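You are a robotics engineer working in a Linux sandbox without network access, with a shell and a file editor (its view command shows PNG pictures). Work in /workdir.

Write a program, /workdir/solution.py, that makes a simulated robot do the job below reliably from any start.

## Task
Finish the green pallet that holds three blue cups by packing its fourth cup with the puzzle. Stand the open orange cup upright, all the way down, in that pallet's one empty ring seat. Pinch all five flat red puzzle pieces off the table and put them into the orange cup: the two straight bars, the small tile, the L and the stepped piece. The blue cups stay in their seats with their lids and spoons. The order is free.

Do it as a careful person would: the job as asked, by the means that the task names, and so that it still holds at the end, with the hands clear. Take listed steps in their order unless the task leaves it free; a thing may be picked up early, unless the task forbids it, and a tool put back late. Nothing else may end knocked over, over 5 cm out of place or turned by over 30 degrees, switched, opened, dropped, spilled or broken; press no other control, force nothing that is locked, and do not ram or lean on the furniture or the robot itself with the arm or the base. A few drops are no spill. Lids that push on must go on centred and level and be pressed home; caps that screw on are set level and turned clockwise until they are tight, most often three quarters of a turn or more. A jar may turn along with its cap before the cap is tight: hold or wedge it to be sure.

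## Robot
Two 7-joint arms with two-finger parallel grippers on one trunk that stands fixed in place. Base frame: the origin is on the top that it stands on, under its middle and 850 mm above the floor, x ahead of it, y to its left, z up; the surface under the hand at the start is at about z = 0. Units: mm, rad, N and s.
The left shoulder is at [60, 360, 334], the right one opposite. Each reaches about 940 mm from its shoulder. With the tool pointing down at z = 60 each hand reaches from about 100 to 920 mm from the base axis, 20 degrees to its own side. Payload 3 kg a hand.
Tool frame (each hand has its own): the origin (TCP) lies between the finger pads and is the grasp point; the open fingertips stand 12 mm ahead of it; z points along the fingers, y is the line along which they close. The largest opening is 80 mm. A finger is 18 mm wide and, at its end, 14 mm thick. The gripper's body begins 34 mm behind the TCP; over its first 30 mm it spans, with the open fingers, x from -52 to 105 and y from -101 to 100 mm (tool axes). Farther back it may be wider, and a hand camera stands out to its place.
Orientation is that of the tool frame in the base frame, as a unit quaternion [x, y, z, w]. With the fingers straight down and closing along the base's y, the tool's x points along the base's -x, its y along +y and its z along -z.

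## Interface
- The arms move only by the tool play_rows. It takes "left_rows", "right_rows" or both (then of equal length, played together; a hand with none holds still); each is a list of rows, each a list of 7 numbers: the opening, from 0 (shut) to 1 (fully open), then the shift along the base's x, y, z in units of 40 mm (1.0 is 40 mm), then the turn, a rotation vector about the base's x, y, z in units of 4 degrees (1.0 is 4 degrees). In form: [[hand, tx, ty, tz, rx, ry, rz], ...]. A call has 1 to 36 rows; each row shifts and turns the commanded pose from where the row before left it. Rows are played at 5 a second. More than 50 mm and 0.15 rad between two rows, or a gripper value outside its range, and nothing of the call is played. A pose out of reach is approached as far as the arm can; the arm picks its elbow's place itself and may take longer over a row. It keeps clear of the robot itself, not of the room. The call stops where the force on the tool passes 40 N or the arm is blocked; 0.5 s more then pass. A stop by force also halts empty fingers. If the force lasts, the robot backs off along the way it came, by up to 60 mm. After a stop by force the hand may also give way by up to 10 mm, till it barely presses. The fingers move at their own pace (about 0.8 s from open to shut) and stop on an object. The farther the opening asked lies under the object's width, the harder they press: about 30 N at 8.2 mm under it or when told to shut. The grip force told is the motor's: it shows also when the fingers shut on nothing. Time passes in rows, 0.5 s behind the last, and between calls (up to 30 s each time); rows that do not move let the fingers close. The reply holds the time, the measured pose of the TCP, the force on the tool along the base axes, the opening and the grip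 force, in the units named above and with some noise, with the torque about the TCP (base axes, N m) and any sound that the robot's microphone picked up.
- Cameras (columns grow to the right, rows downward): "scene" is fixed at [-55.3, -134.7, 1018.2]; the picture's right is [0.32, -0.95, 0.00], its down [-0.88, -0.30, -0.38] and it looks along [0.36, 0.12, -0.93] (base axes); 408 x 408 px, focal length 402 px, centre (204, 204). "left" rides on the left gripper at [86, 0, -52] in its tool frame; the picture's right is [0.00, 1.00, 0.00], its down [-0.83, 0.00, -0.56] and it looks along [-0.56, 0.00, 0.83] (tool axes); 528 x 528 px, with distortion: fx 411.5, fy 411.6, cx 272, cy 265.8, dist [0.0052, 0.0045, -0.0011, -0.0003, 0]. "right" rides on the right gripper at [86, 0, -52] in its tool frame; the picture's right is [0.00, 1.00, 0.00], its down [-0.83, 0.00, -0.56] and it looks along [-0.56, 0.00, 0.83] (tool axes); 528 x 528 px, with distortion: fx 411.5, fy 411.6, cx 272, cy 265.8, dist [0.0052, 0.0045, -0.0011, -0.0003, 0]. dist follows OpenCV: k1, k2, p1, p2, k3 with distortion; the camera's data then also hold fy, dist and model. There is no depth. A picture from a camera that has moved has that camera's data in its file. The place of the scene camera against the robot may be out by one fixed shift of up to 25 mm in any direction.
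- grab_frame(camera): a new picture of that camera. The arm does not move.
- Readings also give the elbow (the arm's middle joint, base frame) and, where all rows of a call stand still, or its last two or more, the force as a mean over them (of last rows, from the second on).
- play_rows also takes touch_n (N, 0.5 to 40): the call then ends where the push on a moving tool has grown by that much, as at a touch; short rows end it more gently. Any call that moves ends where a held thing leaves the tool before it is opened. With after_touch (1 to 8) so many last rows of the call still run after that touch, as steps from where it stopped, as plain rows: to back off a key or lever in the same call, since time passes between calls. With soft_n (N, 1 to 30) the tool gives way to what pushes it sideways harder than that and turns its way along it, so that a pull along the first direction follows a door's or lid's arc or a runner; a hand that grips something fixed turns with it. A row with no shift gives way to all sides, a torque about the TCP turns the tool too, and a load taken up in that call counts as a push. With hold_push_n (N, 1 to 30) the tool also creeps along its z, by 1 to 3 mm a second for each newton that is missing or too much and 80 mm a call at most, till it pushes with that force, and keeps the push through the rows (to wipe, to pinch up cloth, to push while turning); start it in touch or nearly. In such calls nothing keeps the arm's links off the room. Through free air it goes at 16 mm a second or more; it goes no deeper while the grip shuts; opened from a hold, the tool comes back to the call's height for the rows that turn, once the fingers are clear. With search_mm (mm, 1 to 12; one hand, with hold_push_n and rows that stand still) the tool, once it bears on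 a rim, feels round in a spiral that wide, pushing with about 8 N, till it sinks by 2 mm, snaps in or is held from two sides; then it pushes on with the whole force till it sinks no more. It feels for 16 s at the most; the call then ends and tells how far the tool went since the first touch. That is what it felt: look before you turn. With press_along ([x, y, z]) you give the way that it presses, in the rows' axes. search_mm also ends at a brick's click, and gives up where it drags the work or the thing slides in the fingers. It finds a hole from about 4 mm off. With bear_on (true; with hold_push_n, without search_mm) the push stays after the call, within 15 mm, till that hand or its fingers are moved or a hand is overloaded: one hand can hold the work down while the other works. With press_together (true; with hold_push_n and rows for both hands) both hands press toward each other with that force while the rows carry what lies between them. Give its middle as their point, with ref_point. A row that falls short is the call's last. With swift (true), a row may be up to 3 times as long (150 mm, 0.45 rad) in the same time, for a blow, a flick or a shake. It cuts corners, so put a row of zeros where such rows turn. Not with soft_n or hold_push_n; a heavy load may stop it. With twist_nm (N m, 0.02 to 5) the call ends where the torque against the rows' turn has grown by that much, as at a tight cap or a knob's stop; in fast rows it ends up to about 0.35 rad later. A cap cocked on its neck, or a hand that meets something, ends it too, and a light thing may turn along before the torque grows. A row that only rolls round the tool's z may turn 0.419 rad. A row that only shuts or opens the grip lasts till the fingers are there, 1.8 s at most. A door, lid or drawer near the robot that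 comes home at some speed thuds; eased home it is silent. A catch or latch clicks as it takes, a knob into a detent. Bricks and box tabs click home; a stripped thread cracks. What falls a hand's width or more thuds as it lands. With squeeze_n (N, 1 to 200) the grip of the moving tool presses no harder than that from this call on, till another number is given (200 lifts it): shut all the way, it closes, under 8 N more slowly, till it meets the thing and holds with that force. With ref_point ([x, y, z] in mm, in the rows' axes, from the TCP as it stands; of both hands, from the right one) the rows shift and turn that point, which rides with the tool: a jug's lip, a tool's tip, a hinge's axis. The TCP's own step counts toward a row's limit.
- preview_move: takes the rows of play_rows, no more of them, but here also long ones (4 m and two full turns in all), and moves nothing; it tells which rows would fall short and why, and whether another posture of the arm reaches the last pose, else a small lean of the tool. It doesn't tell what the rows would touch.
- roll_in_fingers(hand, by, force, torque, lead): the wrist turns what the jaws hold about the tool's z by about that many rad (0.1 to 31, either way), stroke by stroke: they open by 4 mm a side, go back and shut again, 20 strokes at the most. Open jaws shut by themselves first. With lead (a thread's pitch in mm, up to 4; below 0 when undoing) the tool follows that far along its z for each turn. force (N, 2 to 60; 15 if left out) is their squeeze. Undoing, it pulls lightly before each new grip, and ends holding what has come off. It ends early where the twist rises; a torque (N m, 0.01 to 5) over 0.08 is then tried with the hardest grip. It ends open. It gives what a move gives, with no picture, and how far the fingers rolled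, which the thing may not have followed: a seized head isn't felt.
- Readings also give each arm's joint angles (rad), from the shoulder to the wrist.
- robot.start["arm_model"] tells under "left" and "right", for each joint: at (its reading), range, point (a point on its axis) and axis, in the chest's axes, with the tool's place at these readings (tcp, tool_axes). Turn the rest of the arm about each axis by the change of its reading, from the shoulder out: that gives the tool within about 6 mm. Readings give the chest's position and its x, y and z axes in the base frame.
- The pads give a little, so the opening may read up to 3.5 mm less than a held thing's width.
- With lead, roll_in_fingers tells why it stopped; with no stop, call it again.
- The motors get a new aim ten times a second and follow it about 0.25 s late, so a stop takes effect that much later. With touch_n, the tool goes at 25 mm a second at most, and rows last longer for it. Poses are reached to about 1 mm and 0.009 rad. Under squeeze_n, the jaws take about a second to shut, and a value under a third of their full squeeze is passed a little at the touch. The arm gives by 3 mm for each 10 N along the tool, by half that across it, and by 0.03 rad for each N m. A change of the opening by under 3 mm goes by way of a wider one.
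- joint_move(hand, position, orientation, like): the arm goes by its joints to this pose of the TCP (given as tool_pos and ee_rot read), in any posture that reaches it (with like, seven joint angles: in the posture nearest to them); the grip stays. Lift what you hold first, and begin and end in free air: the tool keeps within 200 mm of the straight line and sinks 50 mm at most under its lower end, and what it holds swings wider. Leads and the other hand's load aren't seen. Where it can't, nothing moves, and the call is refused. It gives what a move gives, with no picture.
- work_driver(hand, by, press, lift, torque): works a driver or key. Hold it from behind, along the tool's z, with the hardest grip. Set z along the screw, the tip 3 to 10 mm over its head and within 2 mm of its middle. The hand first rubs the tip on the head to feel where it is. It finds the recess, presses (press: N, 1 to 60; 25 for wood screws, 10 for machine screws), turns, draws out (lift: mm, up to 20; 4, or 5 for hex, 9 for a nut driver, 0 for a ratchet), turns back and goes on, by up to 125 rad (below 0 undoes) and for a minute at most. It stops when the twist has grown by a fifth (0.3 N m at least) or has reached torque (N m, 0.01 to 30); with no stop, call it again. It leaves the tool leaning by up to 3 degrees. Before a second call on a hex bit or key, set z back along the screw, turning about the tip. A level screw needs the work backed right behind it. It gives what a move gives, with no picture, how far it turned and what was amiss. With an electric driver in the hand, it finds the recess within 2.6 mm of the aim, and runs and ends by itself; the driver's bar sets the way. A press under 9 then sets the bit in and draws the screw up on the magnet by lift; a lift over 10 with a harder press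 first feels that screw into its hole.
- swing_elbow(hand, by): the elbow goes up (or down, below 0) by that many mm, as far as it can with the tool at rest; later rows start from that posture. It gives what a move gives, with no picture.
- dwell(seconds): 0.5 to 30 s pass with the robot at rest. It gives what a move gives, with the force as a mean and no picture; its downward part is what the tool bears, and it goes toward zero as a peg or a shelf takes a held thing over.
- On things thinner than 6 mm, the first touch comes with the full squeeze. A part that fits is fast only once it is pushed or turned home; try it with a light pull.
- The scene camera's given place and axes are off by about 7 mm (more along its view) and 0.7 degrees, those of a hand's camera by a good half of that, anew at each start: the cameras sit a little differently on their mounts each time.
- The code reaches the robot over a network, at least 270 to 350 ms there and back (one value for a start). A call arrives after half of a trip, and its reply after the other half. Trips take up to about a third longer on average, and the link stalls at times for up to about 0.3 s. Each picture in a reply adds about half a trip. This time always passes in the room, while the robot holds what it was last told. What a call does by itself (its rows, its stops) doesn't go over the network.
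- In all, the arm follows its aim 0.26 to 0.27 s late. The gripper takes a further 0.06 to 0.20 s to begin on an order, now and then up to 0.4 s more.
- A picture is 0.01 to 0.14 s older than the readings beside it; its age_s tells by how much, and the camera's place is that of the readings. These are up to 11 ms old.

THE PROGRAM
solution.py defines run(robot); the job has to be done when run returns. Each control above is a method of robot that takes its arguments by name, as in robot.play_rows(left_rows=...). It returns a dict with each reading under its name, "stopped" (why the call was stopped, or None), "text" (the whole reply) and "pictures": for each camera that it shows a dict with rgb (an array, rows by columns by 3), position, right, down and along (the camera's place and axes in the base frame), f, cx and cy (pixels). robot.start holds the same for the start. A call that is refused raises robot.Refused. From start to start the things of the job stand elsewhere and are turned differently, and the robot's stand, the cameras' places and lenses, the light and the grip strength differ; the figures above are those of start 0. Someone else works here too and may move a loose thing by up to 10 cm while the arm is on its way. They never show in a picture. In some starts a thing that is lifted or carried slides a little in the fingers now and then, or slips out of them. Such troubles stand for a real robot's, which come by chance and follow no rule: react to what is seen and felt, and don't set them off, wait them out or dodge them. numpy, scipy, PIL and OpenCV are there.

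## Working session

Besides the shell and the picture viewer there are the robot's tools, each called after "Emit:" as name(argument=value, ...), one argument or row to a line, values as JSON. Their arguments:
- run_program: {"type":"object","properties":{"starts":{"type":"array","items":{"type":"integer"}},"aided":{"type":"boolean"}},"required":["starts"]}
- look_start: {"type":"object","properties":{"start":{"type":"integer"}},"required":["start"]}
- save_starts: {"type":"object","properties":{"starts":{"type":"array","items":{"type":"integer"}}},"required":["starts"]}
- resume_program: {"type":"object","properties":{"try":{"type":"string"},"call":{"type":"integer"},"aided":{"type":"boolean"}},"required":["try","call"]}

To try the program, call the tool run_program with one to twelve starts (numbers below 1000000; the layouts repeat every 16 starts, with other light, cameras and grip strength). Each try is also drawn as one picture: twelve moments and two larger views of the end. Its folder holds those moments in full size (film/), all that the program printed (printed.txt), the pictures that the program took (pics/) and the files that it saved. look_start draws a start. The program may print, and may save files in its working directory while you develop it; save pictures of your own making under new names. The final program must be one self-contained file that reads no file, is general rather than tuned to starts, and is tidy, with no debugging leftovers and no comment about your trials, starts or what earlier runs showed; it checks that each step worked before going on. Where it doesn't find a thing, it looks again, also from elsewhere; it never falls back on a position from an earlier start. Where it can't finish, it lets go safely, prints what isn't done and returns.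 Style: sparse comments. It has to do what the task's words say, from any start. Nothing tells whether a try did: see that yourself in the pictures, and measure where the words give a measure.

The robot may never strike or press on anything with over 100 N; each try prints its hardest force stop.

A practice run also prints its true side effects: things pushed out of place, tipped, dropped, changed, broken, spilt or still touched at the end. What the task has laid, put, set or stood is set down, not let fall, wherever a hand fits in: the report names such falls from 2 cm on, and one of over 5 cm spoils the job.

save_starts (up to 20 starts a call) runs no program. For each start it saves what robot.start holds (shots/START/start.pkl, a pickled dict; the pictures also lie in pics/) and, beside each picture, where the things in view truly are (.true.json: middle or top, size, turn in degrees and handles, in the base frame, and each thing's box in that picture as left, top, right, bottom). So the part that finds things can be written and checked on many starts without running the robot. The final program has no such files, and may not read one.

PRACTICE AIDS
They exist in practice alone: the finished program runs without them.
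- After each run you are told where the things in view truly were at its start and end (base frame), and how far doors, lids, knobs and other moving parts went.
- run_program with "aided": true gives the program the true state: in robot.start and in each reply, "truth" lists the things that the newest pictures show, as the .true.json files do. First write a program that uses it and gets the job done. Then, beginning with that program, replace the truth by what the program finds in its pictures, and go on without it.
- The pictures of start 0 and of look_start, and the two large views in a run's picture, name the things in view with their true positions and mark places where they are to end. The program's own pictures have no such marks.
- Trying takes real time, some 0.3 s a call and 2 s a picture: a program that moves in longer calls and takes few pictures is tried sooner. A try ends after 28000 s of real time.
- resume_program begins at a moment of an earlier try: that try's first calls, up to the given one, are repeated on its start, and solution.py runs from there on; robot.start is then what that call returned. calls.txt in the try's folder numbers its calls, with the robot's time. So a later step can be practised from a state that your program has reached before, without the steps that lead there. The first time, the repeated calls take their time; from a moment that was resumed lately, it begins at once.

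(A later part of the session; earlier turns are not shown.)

```bash
cd /workdir; sed -n 1,420p main.py
```

```text
"""Seat the orange cup in the loaded pallet, then pinch the five red puzzle pieces into it.

Units are mm and degrees. A pose is [x, y, z, yaw, pitch, roll]; all angles 0 is fingers down.
A prism is [x, y, angle, half length, half width, corner radius, top] and reaches down for ever.
"""
import copy
import functools
import heapq
import itertools
from collections import namedtuple

import cv2
import numpy as np
from scipy.optimize import least_squares, minimize
from scipy.spatial.transform import Rotation

DOWN = np.diag([-1.0, 1.0, -1.0])
UP = np.array([0.0, 0.0, 1.0])
CAMERA_AT = np.array([86.0, 0.0, -52.0])
CAMERA_AXIS = np.array([-0.5626, 0.0, 0.8267])
CAMERA_ELEVATION = 55.8
FULL_GAP = 80.0
SQUEEZE = 25.0
PATIENCE = 6

PIECE_COUNT = 5
THICKNESS = 6.0
CUP_HEIGHT = 95.0
CUP_TAPER = 0.14
RIM_INNER, RIM_OUTER = 38.5, 41.0
LOOP_TOP = 79.0
PINCH_DEPTH = 12.0
SEAT_FLOOR = 27.0
RING_TOP = 29.5
POST_TOP = 51.0
LID_LEVEL = 124.0
TABLE_MIDDLE, TABLE_REACH = np.array([380.0, -200.0, 0.0]), 600.0
SEATS = np.array([[-57.5, -52.5], [57.5, -52.5], [57.5, 52.5], [-57.5, 52.5]])


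class Setback(Exception):
    """A step did not work. The job looks again and has another go."""


# ---------------------------------------------------------------- geometry

def heading(angle):
    angle = np.radians(angle)
    return np.stack([np.cos(angle), np.sin(angle), np.zeros_like(angle)], axis=-1)


def bearing(vector):
    return np.degrees(np.arctan2(vector[1], vector[0]))


def wrap(angle, around=0.0):
    return (angle - around + 180) % 360 - 180 + around


def unit(vector):
    return vector / np.linalg.norm(vector)


def apart(a, b):
    return np.hypot(a[0] - b[0], a[1] - b[1])


def turned(xy, angle):
    c, s, _ = heading(angle)
    return np.asarray(xy, float) @ np.array([[c, s], [-s, c]])


def frame(pose):
    return Rotation.from_euler("ZYX", pose[3:], degrees=True).as_matrix() @ DOWN


def to_base(pose, points):
    return pose[:3] + points @ frame(pose).T


def to_tool(pose, points):
    return (points - pose[:3]) @ frame(pose)


def shifted(pose, by):
    return pose + np.r_[by, 0, 0, 0]


def wrist_of(pose):
    return to_base(pose, -207 * UP)


def pose_with(tool_point, target, yaw, pitch=0.0, roll=0.0):
    pose = np.array([0, 0, 0, yaw, pitch, roll], float)
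    return shifted(pose, target - to_base(pose, np.asarray(tool_point, float)))


def view_pose(target, distance, yaw, elevation):
    return pose_with(CAMERA_AT + distance * CAMERA_AXIS, target, yaw, elevation - CAMERA_ELEVATION)


def between(a, b, step, turn):
    count = max(np.linalg.norm(b[:3] - a[:3]) / step, np.abs(b[3:] - a[3:]).sum() / turn, 1)
    return list(np.linspace(a, b, int(np.ceil(count)) + 1)[1:])


def box(x, y, half_x, half_y, top=0.0, angle=0.0):
    return [x, y, angle, half_x, half_y, 0.0, top]


def disc(x, y, radius, top=0.0):
    return [x, y, 0.0, 0.0, 0.0, radius, top]


def laid(prisms, x, y, yaw, z=0.0):
    prisms = np.array(prisms, float)
    prisms[:, :2] = turned(prisms[:, :2], yaw) + [x, y]
    prisms[:, 2] += yaw
    prisms[:, 6] += z
    return prisms


def side_distances(points, prisms):
    c, s, _ = heading(prisms[:, 2]).T
    dx, dy = points[:, :1] - prisms[:, 0], points[:, 1:2] - prisms[:, 1]
    u, v = np.abs(dx * c + dy * s) - prisms[:, 3], np.abs(dy * c - dx * s) - prisms[:, 4]
    return np.hypot(np.maximum(u, 0), np.maximum(v, 0)) + np.minimum(np.maximum(u, v), 0) - prisms[:, 5]


def clearance(points, prisms, enough=40.0):
    """Least distance from the points to the prisms, negative inside."""
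    middle = points.mean(axis=0, keepdims=True)
    spread = np.linalg.norm((points - middle)[:, :2], axis=1).max()
    near = side_distances(middle, prisms)[0] < spread + enough
    prisms = prisms[near & (prisms[:, 6] > points[:, 2].min() - enough)]
    if not len(prisms):
        return enough
    points = points[points[:, 2] < prisms[:, 6].max() + enough]
    side, up = side_distances(points, prisms), points[:, 2:] - prisms[:, 6]
    distance = np.hypot(np.maximum(side, 0), np.maximum(up, 0)) + np.minimum(np.maximum(side, up), 0)
    return min(distance.min(), enough)


def shell(xs, ys, zs, step):
    axes = [np.linspace(lo, hi, int(np.ceil((hi - lo) / step)) + 1) for lo, hi in (xs, ys, zs)]
    points = np.stack(np.meshgrid(*axes), axis=-1).reshape(-1, 3)
    return points[((points == points.min(axis=0)) | (points == points.max(axis=0))).any(axis=1)]


def circle(radius, z, count=36):
    return radius * heading(np.arange(count) * 360 / count) + z * UP


# ---------------------------------------------------------------- models

HAND_BODY = np.vstack([
    shell((-23, 23), (-102, 102), (-60, -34), 11),
    shell((-31, 31), (-102, 102), (-148, -60), 24),
    shell((-52, -30), (-17, 17), (-82, -46), 12),
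    shell((70, 108), (-15, 15), (-82, -48), 12),
    shell((31, 70), (-8, 8), (-98, -66), 16),
    shell((-44, 44), (-44, 44), (-260, -100), 32),
])


def finger_points(gap):
    points = []
    for z in (12, 6, 0, -5, -10, -15, -20, -25, -34):
        thick, wide = np.interp(z, [-25, -5], [26, 14.5]), np.interp(z, [-34, -5], [11, 9])
        points += [(x * wide, side * (gap / 2 + y * thick), z)
                   for x in (-1, 0, 1) for y in (0, 0.5, 1) for side in (-1, 1)]
    return np.array(points)


def hand_points(gap):
    return np.vstack([finger_points(gap), HAND_BODY])


# The cup about the middle of its foot, with its loop along x.
CUP_SLEEVE = np.vstack([circle(26.6, 1.9, 72), circle(36.2, 65, 72)])
CUP_COLLAR = np.vstack([circle(39.0, 68.8, 72), circle(RIM_OUTER, CUP_HEIGHT - 1, 72)])
CUP_LOOP = shell((44, 58), (-10.5, 10.5), (65, LOOP_TOP), 7)
CUP_POINTS = np.vstack([*(circle(26.5 + CUP_TAPER * z, z) for z in (0, 20, 40, 60, 80)),
                        circle(RIM_OUTER, CUP_HEIGHT), CUP_LOOP])


class Cup(namedtuple("Cup", "foot axes")):
    @classmethod
    def standing(cls, foot, loop):
        return cls(foot, Rotation.from_euler("z", loop, degrees=True).as_matrix())

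    @property
    def tilt(self):
        return np.degrees(np.arccos(min(self.axes[2, 2], 1)))

    @property
    def on_its_foot(self):
        return self.tilt < 15 and self.foot[2] < 12

    @property
    def rim(self):
        return self.at(CUP_HEIGHT * UP)

    def at(self, points):
        return self.foot + points @ self.axes.T

    def moved(self, shift, turn=(0, 0, 0), pivot=0.0):
        turn = Rotation.from_rotvec(turn, degrees=True).as_matrix()
        return Cup(pivot + turn @ (self.foot - pivot) + shift, turn @ self.axes)

    def carried(self, pose, to):
        return Cup(to_base(to, to_tool(pose, self.foot)), frame(to) @ frame(pose).T @ self.axes)

    def prisms(self):
        rings = [(self.at(z * UP), 27.5 + CUP_TAPER * z) for z in (0, 30, 60, CUP_HEIGHT)]
        discs = [disc(x, y, radius, z + radius * np.sin(np.radians(self.tilt))) for (x, y, z), radius in rings]
        loop = self.at(CUP_LOOP)
        return np.array(discs + [disc(*loop.mean(axis=0)[:2], 13, loop[:, 2].max())])


class Pattern:
    """A flat outline as weighted points: +1 where its colour is, -1 just beside it."""

    def __init__(self, solid, band, step, thickness=0.0, holes=None, hidden=None):
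        solid = np.array(solid, float)
        reach = (np.hypot(*solid[:, :2].T) + np.hypot(*solid[:, 3:5].T) + solid[:, 5]).max() + band
        line = (np.arange(-np.ceil(reach / step), np.ceil(reach / step)) + 0.5) * step
        points = np.stack(np.meshgrid(line, line), axis=-1).reshape(-1, 2)
        distance = side_distances(points, solid).min(axis=1)
        if holes:
            distance = np.maximum(distance, -side_distances(points, np.array(holes)).min(axis=1))
        keep = distance < band
        if hidden:
            keep &= side_distances(points, np.array(hidden)).min(axis=1) > 0
        weights = np.clip(-2 * distance[keep] / step, -1, 1)
        self.points, self.weights = points[keep], weights / weights[weights > 0].sum()
        self.step, self.thickness = step, thickness
        self.half = int(np.linalg.norm(self.points, axis=1).max() / step) + 2

    @functools.lru_cache(maxsize=None)
    def kernel(self, angle):
        kernel = np.zeros((2 * self.half + 1,) * 2, np.float32)
        columns, rows = np.rint(turned(self.points, angle) / self.step + self.half).astype(int).T
        np.add.at(kernel, (rows, columns), self.weights)
        return kernel


# A grip is (x, y, direction of closing, width, how little it is liked).
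Shape = namedtuple("Shape", "name prisms grips pattern")
Piece = namedtuple("Piece", "shape x y z yaw")


def shapes(name, boxes, grips):
    for flip in (1, -1) if len(boxes) > 1 else (1,):
        prisms = [box(x, flip * y, half_x, half_y, THICKNESS) for x, y, half_x, half_y in boxes]
        yield Shape(name, prisms, [(x, flip * y, *rest) for x, y, *rest in grips], Pattern(prisms, 7, 1.0, THICKNESS - 1))


SHAPES = [
    *shapes("bar", [(0, 0, 21.5, 8.5)],
            [(0, 0, 90, 17, 0), (10, 0, 90, 17, 2), (-10, 0, 90, 17, 2), (0, 0, 0, 43, 12)]),
    *shapes("tile", [(0, 0, 17, 12)],
            [(0, 0, 90, 24, 0), (7, 0, 90, 24, 2), (-7, 0, 90, 24, 2), (0, 0, 0, 34, 4)]),
    *shapes("L", [(0, -8.5, 22.5, 7), (13.5, 0, 9, 15.5)],
            [(-10, -8.5, 90, 14, 0), (-15, -8.5, 90, 14, 2), (13.5, 0, 90, 31, 3),
             (13.5, 12, 0, 18, 6), (0, -8.5, 0, 45, 12)]),
    *shapes("stepped piece", [(0, 7, 21, 7.5), (9.75, 0, 11.25, 14.5)],
            [(9.75, 0, 90, 29, 0), (-15, 7, 90, 15, 2), (9.75, -13.5, 0, 22.5, 9), (0, 7, 0, 42, 10)]),
]

PALLET = [box(0, 0, 106.5, 101.5, 30)] + [
    box(*(seat + 37 * heading(angle)[:2]), 7.5, 5.5, POST_TOP, angle) for seat in SEATS for angle in (0, 90, 180, 270)]
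PALLET_RINGS = Pattern([disc(*seat, 44) for seat in SEATS], 8, 2.5, holes=[disc(*seat, 29.5) for seat in SEATS])
SEAT_RING = Pattern([disc(0, 0, 60)], 7, 1.0, holes=[disc(0, 0, 29.5)],
                    hidden=[box(*(65 * heading(angle)[:2]), 27, 65, angle=angle) for angle in range(0, 360, 15)])
# The three lids about the empty seat, for either kind of corner that this seat can be.
LID_PLACES = [(SEATS[1:] - SEATS[0]) * [1, flip] for flip in (1, -1)]
LID_PATTERNS = [Pattern([disc(*place, 46) for place in places], 15, 2.5, 10) for places in LID_PLACES]

# The suction tool's stand, the vacuum unit behind it and the conveyor, about the tool's axis.
HOLDER = [box(-78, -43, 40, 24, 50, 27.5), box(1, -1, 49.5, 38.5, 49.5, 27.5)]
HOLDER_PATTERN = Pattern(HOLDER, 10, 2.5, 10, hidden=[disc(0, 0, 36), box(27, 13, 35, 23, angle=27.5)])
STATION = HOLDER + [
    disc(0, 0, 30, 113), disc(0, 0, 35, 100), disc(-36, -4, 8, 90), disc(22, 26, 9, 100),
    box(-111, -31, 17, 4, 40, 27.5), box(-101, -85.5, 21, 45.5, 37.5), disc(-77.5, -240, 159, 35),
    box(-57, -260, 92, 97, 208), box(-19, -165, 43, 20, 190), disc(16, -141, 20, 145),
    box(-10, -170, 50, 24, 235), box(-10, -230, 45, 50, 261),
    box(285, 0, 100, 2000, 28),
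]
ROBOT_STAND = np.array([disc(60, -360, 80, 420), disc(60, 360, 80, 420), disc(-10, 0, 60, 150), disc(-10, 0, 35, 1000)])
TABLE = np.array([box(0, 0, 2000, 2000)])


def piece_prisms(piece):
    return laid(piece.shape.prisms, piece.x, piece.y, piece.yaw, piece.z)


def piece_corners(piece):
    return np.array([(*(turned((u * half_x, v * half_y), angle) + (x, y)), top - down)
                     for x, y, angle, half_x, half_y, _, top in piece_prisms(piece)
                     for u in (-1, 1) for v in (-1, 1) for down in (0, THICKNESS)])


def pallet_outline(pallet):
    x, y, angle, half_x, half_y = pallet[0, :5]
    return np.array([(*(turned((u * (half_x + 4), v * (half_y + 4)), angle) + (x, y)), z)
                     for u in (-1, 1) for v in (-1, 1) for z in (0, pallet[:, 6].max())])


# ---------------------------------------------------------------- seeing

class View:
    """One picture of a hand camera, sorted into colours."""

    def __init__(self, picture, gap, mount):
        self.focal = np.array([picture["f"], picture.get("fy", picture["f"])], float)
        self.centre = np.array([picture["cx"], picture["cy"]], float) - 0.5
        self.given_place = np.array(picture["position"], float)
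        self.given_axes = Rotation.from_matrix([picture[k] for k in ("right", "down", "along")]).as_matrix()
        self.remount(mount)

        matrix = np.array([[self.focal[0], 0, self.centre[0]], [0, self.focal[1], self.centre[1]], [0, 0, 1]])
        rgb = np.ascontiguousarray(np.asarray(picture["rgb"])[..., :3], np.float32)
        rgb = cv2.undistort(rgb, matrix, np.array(picture.get("dist", np.zeros(5)), float))
        rgb = cv2.GaussianBlur(rgb, (0, 0), 0.6) + 1
        grey = rgb[(rgb.max(axis=2) < 1.25 * rgb.min(axis=2)) & (rgb.min(axis=2) > 70)]
        table = np.percentile(grey, 70, axis=0) if len(grey) > 5000 else np.full(3, 160.0)
        r, g, b = np.moveaxis(rgb / table.astype(np.float32), 2, 0)
        warm = (r > 1.4 * g) & (r > 1.6 * b) & (r > 0.25)
        yellowness = (g - b) / np.maximum(r - b, 1e-3)
        self.layers = {
            "pale": np.minimum(np.minimum(r, g), b),
            "grey": np.maximum(np.maximum(r, g), b) < 1.5 * np.minimum(np.minimum(r, g), b),
            "red": warm & (r > 1.55 * g) & (yellowness < 0.2) & (r - g > 0.4 * cv2.dilate(r - g, np.ones((5, 5)))),
            "orange": warm & (yellowness > 0.24),
            "green": (g > 1.3 * r) & (g > 1.6 * b) & (r > b) & (g > 0.15),
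            "dark green": (g > 1.6 * r) & (g > 1.3 * b) & (b > r) & (g > 0.15),
            "blue": (b > 1.7 * r) & (b > 1.2 * g) & (b > 0.25),
            "black": np.maximum(np.maximum(r, g), b) < 0.4,
        }
        rows, columns = np.indices(r.shape)
        self.seen = (rows < self.centre[1] + 0.26 * self.focal[1]) | (
            np.abs(columns - self.centre[0]) < self.focal[0] * gap / 220 - 6)
        self.seen[:3] = self.seen[-3:] = self.seen[:, :3] = self.seen[:, -3:] = False

    def remount(self, mount):
        self.place = self.given_place + mount[:3] @ self.given_axes
        self.axes = Rotation.from_rotvec(mount[3:], degrees=True).as_matrix().T @ self.given_axes

    def carried(self, pose, to):
        """This view as if the hand had been at another pose."""
        view = copy.copy(self)
        view.place, view.axes = to_base(to, to_tool(pose, self.place)), self.axes @ frame(pose) @ frame(to).T
        view.seen = np.ones_like(self.seen)
        return view

    def project(self, points):
        local = (points - self.place) @ self.axes.T
        return local[..., :2] / np.maximum(local[..., 2:], 1e-3) * self.focal + self.centre

    def ray(self, pixel):
        return np.r_[(pixel - self.centre) / self.focal, 1] @ self.axes

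    def on_level(self, pixel, z):
        ray = self.ray(pixel)
        return self.place + np.multiply.outer((z - self.place[2]) / min(ray[2], -1e-3), ray)

    def sample(self, image, points):
        """The image's values at a 2D array of points, and whether each point is in sight."""
        pixels = np.clip(self.project(points), -9, 9999).astype(np.float32)
        return [cv2.remap(layer.astype(np.float32), pixels, None, cv2.INTER_LINEAR) for layer in (image, self.seen)]

    def blobs(self, colour, thinnest=1):
        """(middle pixel, area at unit distance, whether wholly in sight) of each patch of a colour."""
        mask = (self.layers[colour] & self.seen).astype(np.uint8)
        mask = cv2.morphologyEx(mask, cv2.MORPH_OPEN, np.ones((thinnest, thinnest), np.uint8))
        count, labels, stats, middles = cv2.connectedComponentsWithStats(mask)
        cut = set(np.unique(labels[cv2.dilate((~self.seen).astype(np.uint8), np.ones((3, 3))) > 0]))
        return [(middles[i], stats[i, 4] / self.focal.prod(), i not in cut)
                for i in range(1, count) if stats[i, 4] > 50]


def climb(score, start, steps, tries=800):
    simplex = np.vstack([start, start + np.diag(steps)])
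    result = minimize(lambda x: -score(x), start, method="Nelder-Mead",
                      options={"initial_simplex": simplex, "xatol": 0.05, "fatol": 1e-4, "maxfev": tries})
    return -result.fun, result.x


def chart(views, layer, around, half, step, thickness=0.0):
    """The mean of a layer of all views, drawn on the level of a point as a square about it."""
    line = np.arange(-half, half + 1) * step
    grid = around + np.stack([*np.meshgrid(line, line), np.zeros((len(line),) * 2)], axis=-1)
    total, count = np.zeros((2, len(line), len(line)), np.float32)
    for view in views:
        value, seen = view.sample(view.layers[layer], grid + thickness / 2 * UP)
        if thickness:
            value, seen = np.minimum((value, seen), view.sample(view.layers[layer], grid - thickness / 2 * UP))
        total += value * seen
        count += seen
    return total / np.maximum(count, 1e-3) * (count > 0.5)


def locate(views, colour, patterns, around, reach, angles):
    """Best (score, pattern number, [x, y, yaw]) on the level of a point, within reach of it."""
    step = patterns[0].step
    span = int(reach / step)
    half = span + max(pattern.half for pattern in patterns)
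    image = chart(views, colour, around, half, step, patterns[0].thickness)
    smooth = cv2.GaussianBlur(image, (0, 0), 1.0)
    found = []
    for number, pattern in enumerate(patterns):
        window = slice(half - span - pattern.half, half + span + pattern.half + 1)
        starts = []
        for angle in angles:
            match = cv2.matchTemplate(image[window, window], pattern.kernel(angle), cv2.TM_CCORR)
            _, peak, _, corner = cv2.minMaxLoc(match)
            starts.append((peak, *((np.array(corner) - span) * step), angle))

        def score(x):
```

```bash
cd /workdir; sed -n 420,860p main.py
```

```text
        def score(x):
            pixels = ((turned(pattern.points, x[2]) + x[:2]) / step + half).astype(np.float32)
            return float(cv2.remap(smooth, pixels[None], None, cv2.INTER_LINEAR)[0] @ pattern.weights)

        value, place = climb(score, np.array(max(starts)[1:]), [step, step, 2.0])
        found.append((value, number, place + [around[0], around[1], 0]))
    return max(found, key=lambda entry: entry[0])


def fit_mount(views):
    """The camera's offset on its mount that makes all sightings of the red pieces agree."""
    groups = []
    for view in views:
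        for pixel, _, whole in view.blobs("red"):
            if not whole:
                continue
            point = view.on_level(pixel, THICKNESS / 2)
            group = next((g for g in groups if apart(g[0], point) < 18), None)
            if group is None:
                groups.append((point, [(view, pixel)]))
            else:
                group[1].append((view, pixel))
    groups = [group for group in groups if len(group[1]) >= 3]
    if not groups:
        return None

    def misfit(x):
        for view in views:
            view.remount(x[:6])
        points = x[6:].reshape(-1, 3)
        errors = [(view.project(point) - pixel) / 0.4
                  for point, (_, sightings) in zip(points, groups) for view, pixel in sightings]
        return np.concatenate(errors + [(points[:, 2] - THICKNESS / 2) / 0.5, x[:6] / [4, 4, 7, 0.5, 0.5, 0.5]])

    x = np.concatenate([np.zeros(6)] + [point for point, _ in groups])
    for loss in ("soft_l1", "cauchy"):
        x = least_squares(misfit, x, loss=loss, f_scale=1.5, max_nfev=60).x
    return x[:6]


def flat_things(views, colour):
    """Middles of the piece-sized patches of a colour, their heights found by crossing the views."""
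    levels = np.arange(-12.0, 140.0)
    spots = [(view, *blob) for view in views for blob in view.blobs(colour)]
    spots.sort(key=lambda spot: (not spot[3], -spot[2]))
    middles = []
    while spots:
        view, pixel, area, whole = spots.pop(0)
        line = view.on_level(pixel, levels)
        depth = (line - view.place) @ view.axes[2]
        misses = np.array([np.linalg.norm(other.project(line) - at, axis=1) / other.focal[0]
                           * np.linalg.norm(line - other.place, axis=1)
                           if other is not view else np.full(len(levels), 99.0)
                           for other, at, _, _ in spots]).reshape(-1, len(levels))
        trust = np.array([1.0 if spot[3] and whole else 0.0 for spot in spots])
        support = trust @ np.exp(-(misses / 3) ** 2) + 0.4 * np.exp(-((levels - THICKNESS / 2) / 3) ** 2)
        best = int(np.argmax(support))
        if 150 < area * depth[best] ** 2 < 3000 and np.abs(line[best] - TABLE_MIDDLE).max() < TABLE_REACH:
            spots = [spot for spot, miss in zip(spots, misses[:, best]) if miss > 14]
            if all(np.linalg.norm(line[best] - middle) > 20 for middle in middles):
                middles.append(line[best])
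    return middles


def fit_piece(views, middle, reach=14, colour="red"):
    z = middle[2] - THICKNESS / 2
    z = 0.0 if abs(z) < 3.5 else z
    around = np.array([middle[0], middle[1], z + THICKNESS / 2])
    score, number, (x, y, yaw) = locate(views, colour, [shape.pattern for shape in SHAPES], around, reach, range(0, 360, 9))
    return score, Piece(SHAPES[number], x, y, z, yaw)


def find_pieces(views, colour, least_score):
    pieces = []
    fits = [fit_piece(views, middle, colour=colour) for middle in flat_things(views, colour)]
    for score, piece in sorted(fits, key=lambda fit: -fit[0]):
        if score > least_score and all(apart(piece[1:], other[1:]) > 12 for other in pieces):
            pieces.append(piece)
    return pieces


def find_station(views):
    guesses = [view.on_level(pixel, 75.0) for view in views for pixel, _, _ in view.blobs("dark green")]
    fits = []
    while guesses:
        x, y, _ = guesses[0]
        guesses = [guess for guess in guesses if apart(guess, (x, y)) > 30]
        fits.append(locate(views, "black", [HOLDER_PATTERN], np.array([x, y, 44.0]), 60, range(0, 360, 4)))
    score, _, place = max(fits, key=lambda fit: fit[0], default=(0, 0, None))
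    return laid(STATION, *place) if score > 0.45 else None


def rim_contrast(views, middles):
    """How well a pale lip round a darker inside shows about each of these points."""
    total, count = np.zeros((2, len(middles)))
    for view in views:
        lip, seen = view.sample(view.layers["pale"], middles[:, None] + circle(RIM_INNER + 1.0, 0, 60))
        wall, _ = view.sample(view.layers["pale"], middles[:, None] + circle(RIM_INNER - 1.2, 0, 60))
        grey, _ = view.sample(view.layers["grey"], middles[:, None] + circle(RIM_INNER - 2.5, 0, 60))
        total += (np.tanh(8 * (lip - wall) / (lip + wall + 0.2)) * grey * seen).sum(axis=1)
        count += seen.sum(axis=1)
    return total / np.maximum(count, 36)


def fit_rim(views, around, reach, free_height=False):
    line = np.arange(-reach, reach + 0.1, 1.25)
    heights = np.arange(-6, 30, 2.0) if free_height else [0.0]
    middles = around + np.array(list(itertools.product(line, line, heights)))
    best = middles[np.argmax(rim_contrast(views, middles))]
    free = 3 if free_height else 2
    score, x = climb(lambda x: rim_contrast(views, np.r_[x, best[free:]][None])[0], best[:free], np.full(free, 0.6))
    return score, np.r_[x, best[free:]]


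def fit_loop(views, cup):
    """The cup turned about its axis so that its loop lies where the edges show it."""
    edges = [(r, side * t, 0, 1) for r in (46, 49, 52, 54) for side in (-1, 1) for t in (6, 10.5)]
    edges += [(r, t, 1, 0) for r in (47, 54, 58) for t in (-5, -2, 2, 5)]
    edges = np.array(edges, float)
    angles = np.arange(0, 360, 3)
    flat = np.array([[turned(edges[:, :2] + side * edges[:, 2:], angle) for angle in angles] for side in (-1.2, 1.2)])
    points = cup.at(np.concatenate([flat, np.full((*flat.shape[:3], 1), LOOP_TOP)], axis=3))
    in_sight = [view for view in views if view.sample(view.seen, points[0])[1].mean() > 0.9] or views
    view = max(in_sight, key=lambda view: unit(view.place - cup.rim) @ cup.axes[:, 2])
    (a, seen), (b, _) = (view.sample(view.layers["pale"], side) for side in points)
    grey, _ = view.sample(view.layers["grey"], points[0])
    strength = (np.minimum(np.abs(a - b) / (a + b + 0.2), 0.04) * seen * grey * (points[0, ..., 2] > 0)).mean(axis=1)
    return cup.moved(0, angles[np.argmax(strength)] * cup.axes[:, 2], cup.foot)


def sleeve_is_orange(views, foot):
    """False only if the cup's side is in sight and has another colour."""
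    orange = total = 0.0
    for view in views:
        toward = bearing(view.place - foot)
        points = np.array([foot + (26 + CUP_TAPER * z) * heading(toward + angle) + z * UP
                           for z in range(28, 61, 8) for angle in range(-40, 41, 10)])
        rays = view.place - points
        at_rim = points + rays * (foot[2] + CUP_HEIGHT - points[:, 2:]) / rays[:, 2:]
        value, seen = view.sample(view.layers["orange"], points[None])
        seen *= np.linalg.norm((at_rim - foot)[:, :2], axis=1) > RIM_OUTER + 2
        orange, total = orange + (value * seen).sum(), total + seen.sum()
    return total < 20 or orange > 0.15 * total


def find_standing_cup(views, around, reach):
    """The upright cup that stands on the level of a point, within reach of it."""
    step = 1.5
    span, half = int(reach / step), int(RIM_OUTER / step)
    pale = cv2.GaussianBlur(chart(views, "pale", around + CUP_HEIGHT * UP, span + half, step), (0, 0), 0.6)
    slope = np.gradient(np.log(pale + 0.1))
    steepness = np.hypot(*slope) + 0.03
    offsets = np.mgrid[-half:half + 1, -half:half + 1] * step
    radius = np.hypot(*offsets) + 1e-6
    ring = np.exp(-((radius - RIM_INNER) / 1.2) ** 2)
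    votes = sum(cv2.matchTemplate(part / steepness, (ring * offset / radius).astype(np.float32), cv2.TM_CCORR)
                for part, offset in zip(slope, offsets))
    fits = []
    for _ in range(4):
        corner = cv2.minMaxLoc(votes)[3]
        cv2.circle(votes, corner, 20, 0, -1)
        fits.append(fit_rim(views, around + np.r_[(np.array(corner) - span) * step, CUP_HEIGHT], 4))
    for score, rim in sorted(fits, key=lambda fit: -fit[0]):
        foot = rim - CUP_HEIGHT * UP
        if score > 0.4 and (apart(foot, around) < 25 or sleeve_is_orange(views, foot)):
            return fit_loop(views, Cup.standing(foot, 0))
    return None


def hull(view, points):
    return cv2.convexHull(np.clip(view.project(points), -3000, 3000).astype(np.float32))


def sleeve_edge(view):
    """Pixels along the outline of the largest orange patch, where that outline is in sight."""
    orange = view.layers["orange"].astype(np.uint8)
    for operation in (cv2.MORPH_CLOSE, cv2.MORPH_OPEN):
        orange = cv2.morphologyEx(orange, operation, np.ones((5, 5)))
    outlines = cv2.findContours(orange * view.seen, cv2.RETR_EXTERNAL, cv2.CHAIN_APPROX_NONE)[0]
    edge = max(outlines, key=cv2.contourArea, default=np.zeros((0, 1, 2), int))[:, 0]
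    edge = edge[cv2.erode(view.seen.astype(np.uint8), np.ones((3, 3)))[edge[:, 1], edge[:, 0]] > 0]
    return edge[::len(edge) // 80 + 1].astype(float) if len(edge) > 60 else []


def sleeve_misses(view, edge, cup):
    """How far inside the outline of the cup's sleeve these pixels lie."""
    sleeve, collar = hull(view, cup.at(CUP_SLEEVE)), hull(view, cup.at(CUP_COLLAR))
    misses = np.array([cv2.pointPolygonTest(sleeve, tuple(pixel), True) for pixel in edge])
    if (view.place - cup.foot) @ cup.axes[:, 2] > CUP_COLLAR[0, 2]:
        misses = np.minimum(misses, [-cv2.pointPolygonTest(collar, tuple(pixel), True) for pixel in edge])
    return misses - 0.5


def fit_sleeve(sightings, cup, axes, pivot, give):
    """(share of the edges that fit, cup) after shifting along three axes and turning about the first two."""
    def moved(x):
        return cup.moved(axes @ x[:3], axes[:, :2] @ x[3:], pivot)

    def misses(x):
        return np.concatenate([sleeve_misses(view, edge, moved(x)) for view, edge in sightings])

    def misfit(x, scale):
        errors = misses(x)
        return np.r_[np.sign(errors) * scale * np.sqrt(np.log1p((errors / scale) ** 2)), x / give]

    x = np.zeros(5)
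    for scale in (12.0, 2.0):
        x = least_squares(lambda x: misfit(x - 100, scale), x + 100, diff_step=1e-3, xtol=1e-4, max_nfev=25).x - 100
    return np.mean(np.abs(misses(x)) < 2.5), moved(x)


def fit_held_cup(view, pose, cup):
    """Where the cup hangs in the fingers, given where it should. None if it does not show."""
    edge = sleeve_edge(view)
    if not len(edge):
        return None
    share, cup = fit_sleeve([(view, edge)], cup, frame(pose), pose[:3], np.array([1.0, 0.3, 2.0, 1.0, 1.5]))
    return cup if share > 0.3 else None


def spot_sleeve(views):
    """The point where most sightings of orange cross, or None."""
    levels = np.arange(20.0, 170.0, 4)
    spots = [(view, pixel, area) for view in views for pixel, area, _ in view.blobs("orange", 5)]
    best, found = 1.5, None
    for view, pixel, _ in spots:
        line = view.on_level(pixel, levels)
        support = 0
        for other, at, area in spots:
            depth = np.linalg.norm(line - other.place, axis=1)
            miss = np.linalg.norm(other.project(line) - at, axis=1) / other.focal[0] * depth
            support += np.minimum(area * depth ** 2 / 600, 1) * np.exp(-(miss / 30) ** 2)
        if support.max() > best:
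            best, found = support.max(), line[np.argmax(support)]
    return found


def find_fallen_cup(views):
    """The cup in any attitude, by the outline of its sleeve."""
    middle = spot_sleeve(views)
    if middle is None:
        return None
    sightings = [(view, sleeve_edge(view)) for view in views]
    sightings = [(view, edge[::2]) for view, edge in sightings
                 if len(edge) and np.linalg.norm(view.on_level(edge.mean(axis=0), middle[2]) - middle) < 45][:4]
    if len(sightings) < 2:
        return None
    guesses = [Cup.standing(middle - 30 * UP, 0).moved(0, tilt * heading(angle), middle)
               for tilt, step in ((20, 120), (55, 60), (82, 30), (125, 90)) for angle in range(0, 360, step)]
    guesses.sort(key=lambda cup: sum(np.abs(sleeve_misses(view, edge, cup)).mean() for view, edge in sightings))
    fits = [fit_sleeve(sightings, cup, cup.axes, middle, np.full(5, 40.0)) for cup in guesses[:10]]
    share, cup = max(fits, key=lambda fit: fit[0])
    return fit_loop(views, cup) if share > 0.4 else None


def blot_out(views, colour, outline):
    for view in views:
        corners = np.rint(hull(view, outline)).astype(np.int32)
        view.layers[colour] = cv2.fillPoly(view.layers[colour].astype(np.uint8), [corners], 0) > 0


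# ---------------------------------------------------------------- moving

class Arm:
    def __init__(self, robot, side):
        self.robot, self.side = robot, side
        self.sign = 1 if side == "right" else -1
        self.shoulder = np.array([60.0, -360.0 * self.sign, 334.0])
        self.reply = robot.start
        self.mount = np.zeros(6)
        self.aim_gap = self.gap
        self.pose = np.zeros(6)
        self.pose = self.measured()

    @property
    def gap(self):
        return self.reply[self.side + "_finger_gap"]

    def measured(self):
        axes = Rotation.from_quat(self.reply[self.side + "_ee_rot"]).as_matrix()
        yaw, pitch, roll = Rotation.from_matrix(axes @ DOWN).as_euler("ZYX", degrees=True)
        return np.r_[self.reply[self.side + "_tool_pos"], wrap(yaw, self.pose[3]), pitch, roll]

    def azimuth(self, point):
        return bearing(point[:2] - self.shoulder[:2])

    def easy_yaw(self, point):
        """The yaw in the middle of the wrist's range."""
        return self.azimuth(point) + 35 * self.sign

    def stretch(self, pose):
        """Distance from the shoulder to the last joint but two."""
        axis, wrist = frame(pose)[:, 2], wrist_of(pose)
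        inward = -heading(self.azimuth(wrist))
        inward -= axis * (inward @ axis)
        return np.linalg.norm(wrist + 88 * inward / np.linalg.norm(inward) - self.shoulder)

    def strain(self, pose):
        """0 well inside the arm's reach, 1 about at its limit."""
        stretch = self.stretch(pose)
        twist = abs(pose[3] - self.easy_yaw(wrist_of(pose)))
        return max(0, (225 - stretch) / 30, (stretch - 665) / 40, (twist - 110) / 35)

    def raised(self, pose, height):
        """The pose at a travelling height, and far enough out for the elbow."""
        pose = shifted(pose, max(0, height - pose[2]) * UP)
        outward = heading(np.clip(self.azimuth(wrist_of(pose)), -50, 50))
        while apart(pose, self.shoulder) < 250 or self.stretch(pose) < 235:
            pose = shifted(pose, 10 * outward)
        return pose

    def pose_at(self, point, axes):
        pose = np.r_[point, Rotation.from_matrix(axes @ DOWN).as_euler("ZYX", degrees=True)]
        pose[3] = wrap(pose[3], self.easy_yaw(wrist_of(pose)))
        return pose

    def rows(self, poses):
        rows = []
        for a, b in zip([self.pose, *poses], poses):
            turn = Rotation.from_matrix(frame(b) @ frame(a).T).as_rotvec(degrees=True)
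            rows.append(np.r_[np.clip(self.aim_gap / FULL_GAP, 0, 1), (b[:3] - a[:3]) / 40, turn / 4].tolist())
        return rows

    def steps(self, waypoints, step, turn):
        return [pose for a, b in zip([self.pose, *waypoints], waypoints) for pose in between(a, b, step, turn)]

    def reaches(self, waypoints):
        poses = self.steps(waypoints, 1000, 60)
        poses = [poses[i] for i in np.unique(np.linspace(0, len(poses) - 1, 36).round().astype(int))]
        text = self.robot.preview_move(**{self.side + "_rows": self.rows(poses)})["text"]
        return "fall short" not in text

    def play(self, poses, **options):
        """Run through these poses. True if the last one was reached."""
        for first in range(0, len(poses), 36):
            part = poses[first:first + 36]
            self.reply = self.robot.play_rows(**{self.side + "_rows": self.rows(part)}, **options)
            self.pose = part[-1]
            error = self.measured() - self.pose
            if self.reply["stopped"] or np.abs(error).max() > 5:
                self.pose = self.pose + error
                return False
            self.pose = self.pose + 0.4 * error
        return True

    def move(self, *waypoints, step=45.0):
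        if not self.play(self.steps(waypoints, step, 8) + [waypoints[-1]]):
            raise Setback(f"a move ended early ({self.reply['stopped']})")

    def feel(self, *waypoints, force=3.0, creep=0.0, creep_step=0.8):
        """Move until something is touched, creeping over the last stretch. True if it touched."""
        end = waypoints[-1]
        brisk = [pose for pose in self.steps(waypoints, 4.0, 2) if np.linalg.norm(pose[:3] - end[:3]) >= creep]
        return not self.play(brisk + between(brisk[-1] if brisk else self.pose, end, creep_step, 2), touch_n=force)

    def set_gap(self, gap, rise=0.0):
        self.aim_gap = gap
        self.play([shifted(self.pose, rise * UP)] * 3, squeeze_n=SQUEEZE)

    def holds(self):
        return self.aim_gap == 0 and self.gap > 1.2

    def look(self):
        return View(self.robot.grab_frame(camera=self.side)["pictures"][self.side], self.gap, self.mount)


# ---------------------------------------------------------------- the job

Pinch = namedtuple("Pinch", "pose hover gap width piece")

# Views as (azimuth from the shoulder, distance of the target, elevation, yaw off the azimuth).
SWEEP = [(-30, 330, 90, 0), (-32, 620, 70, 0), (-5, 620, 68, 0), (10, 330, 90, 0), (22, 620, 68, 0),
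         (50, 780, 56, 0), (50, 560, 72, 0), (72, 640, 66, 0), (55, 330, 90, 0)]
WIDE_SWEEP = [(70, 330, 85, 40), (62, 620, 65, 30), (35, 700, 62, -40), (30, 430, 80, 90), (8, 680, 62, 50),
              (-5, 400, 80, -70), (-20, 680, 62, -40), (-30, 480, 75, 90), (-50, 560, 70, 30), (-65, 330, 90, 0)]


class Job:
    def __init__(self, robot):
        self.robot = robot
        self.arm = Arm(robot, "right")
        self.calibrated = False
        self.station = self.spare_pallet = self.loaded_pallet = self.seat = self.cup = None
        self.pieces, self.strays = [], []
        self.seated = False
        self.packed = 0
        self.failed_pinches = []

    # -- what is where

    def obstacles(self, without=None, above=-1.0):
        parts = [TABLE, ROBOT_STAND, self.station, self.spare_pallet, self.loaded_pallet]
        parts += [piece_prisms(piece) for piece in self.pieces + self.strays if piece is not without]
        if self.cup and self.cup is not without:
            parts.append(self.cup.prisms())
        prisms = np.vstack([part for part in parts if part is not None])
        return prisms[prisms[:, 6] > above]

    def route(self, goal, load=np.zeros((0, 3))):
        """Waypoints to a pose, at the lowest height that keeps the hand and its load well clear."""
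        arm, prisms = self.arm, self.obstacles()
        points = np.vstack([hand_points(max(arm.gap, arm.aim_gap)), load])
        for height in (100, 160, 220, 290, 360):
            start, end = arm.raised(arm.pose, height), arm.raised(goal, height)
            path = [start] + [arm.raised(pose, height) for pose in between(start, end, 44, 24)]
            if all(clearance(to_base(pose, points), prisms) > 18 for pose in path):
                break
        return path + [goal]

    def look_from(self, target, distance, yaw, elevation):
        arm = self.arm
        pose = view_pose(target, distance, yaw, elevation)
        while arm.stretch(pose) > 680 and elevation > 50:
            elevation -= 2
            pose = view_pose(target, distance, yaw, elevation)
        pose[3] = wrap(yaw, arm.easy_yaw(pose))
        arm.aim_gap = FULL_GAP
        arm.play(arm.steps(self.route(arm.raised(pose, 0)), 45, 8))
        return arm.look()

    def sweep(self, places):
        arm = self.arm
        if abs(places[0][0] - arm.azimuth(arm.pose)) > abs(places[-1][0] - arm.azimuth(arm.pose)):
            places = places[::-1]
        arm.play(arm.steps([arm.raised(arm.pose, 330)], 45, 8))
        return [self.look_from(arm.shoulder * [1, 1, 0] + distance * heading(azimuth), 540, azimuth + yaw, elevation)
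                for azimuth, distance, elevation, yaw in places]

    def calibrate(self, views):
        arm = self.arm
        marks = flat_things(views, "red")
        if not marks:
            return
        middle = np.median(marks, axis=0)
        azimuth = arm.azimuth(middle)
        target = arm.shoulder * [1, 1, 0] + np.clip(apart(middle, arm.shoulder), 400, 500) * heading(azimuth)
        views += [self.look_from(target, 430, azimuth + yaw, elevation) for yaw, elevation in ((-70, 70), (60, 62), (140, 78))]
        mount = fit_mount(views)
        if mount is not None:
            arm.mount, self.calibrated = mount, True
        for view in views:
```

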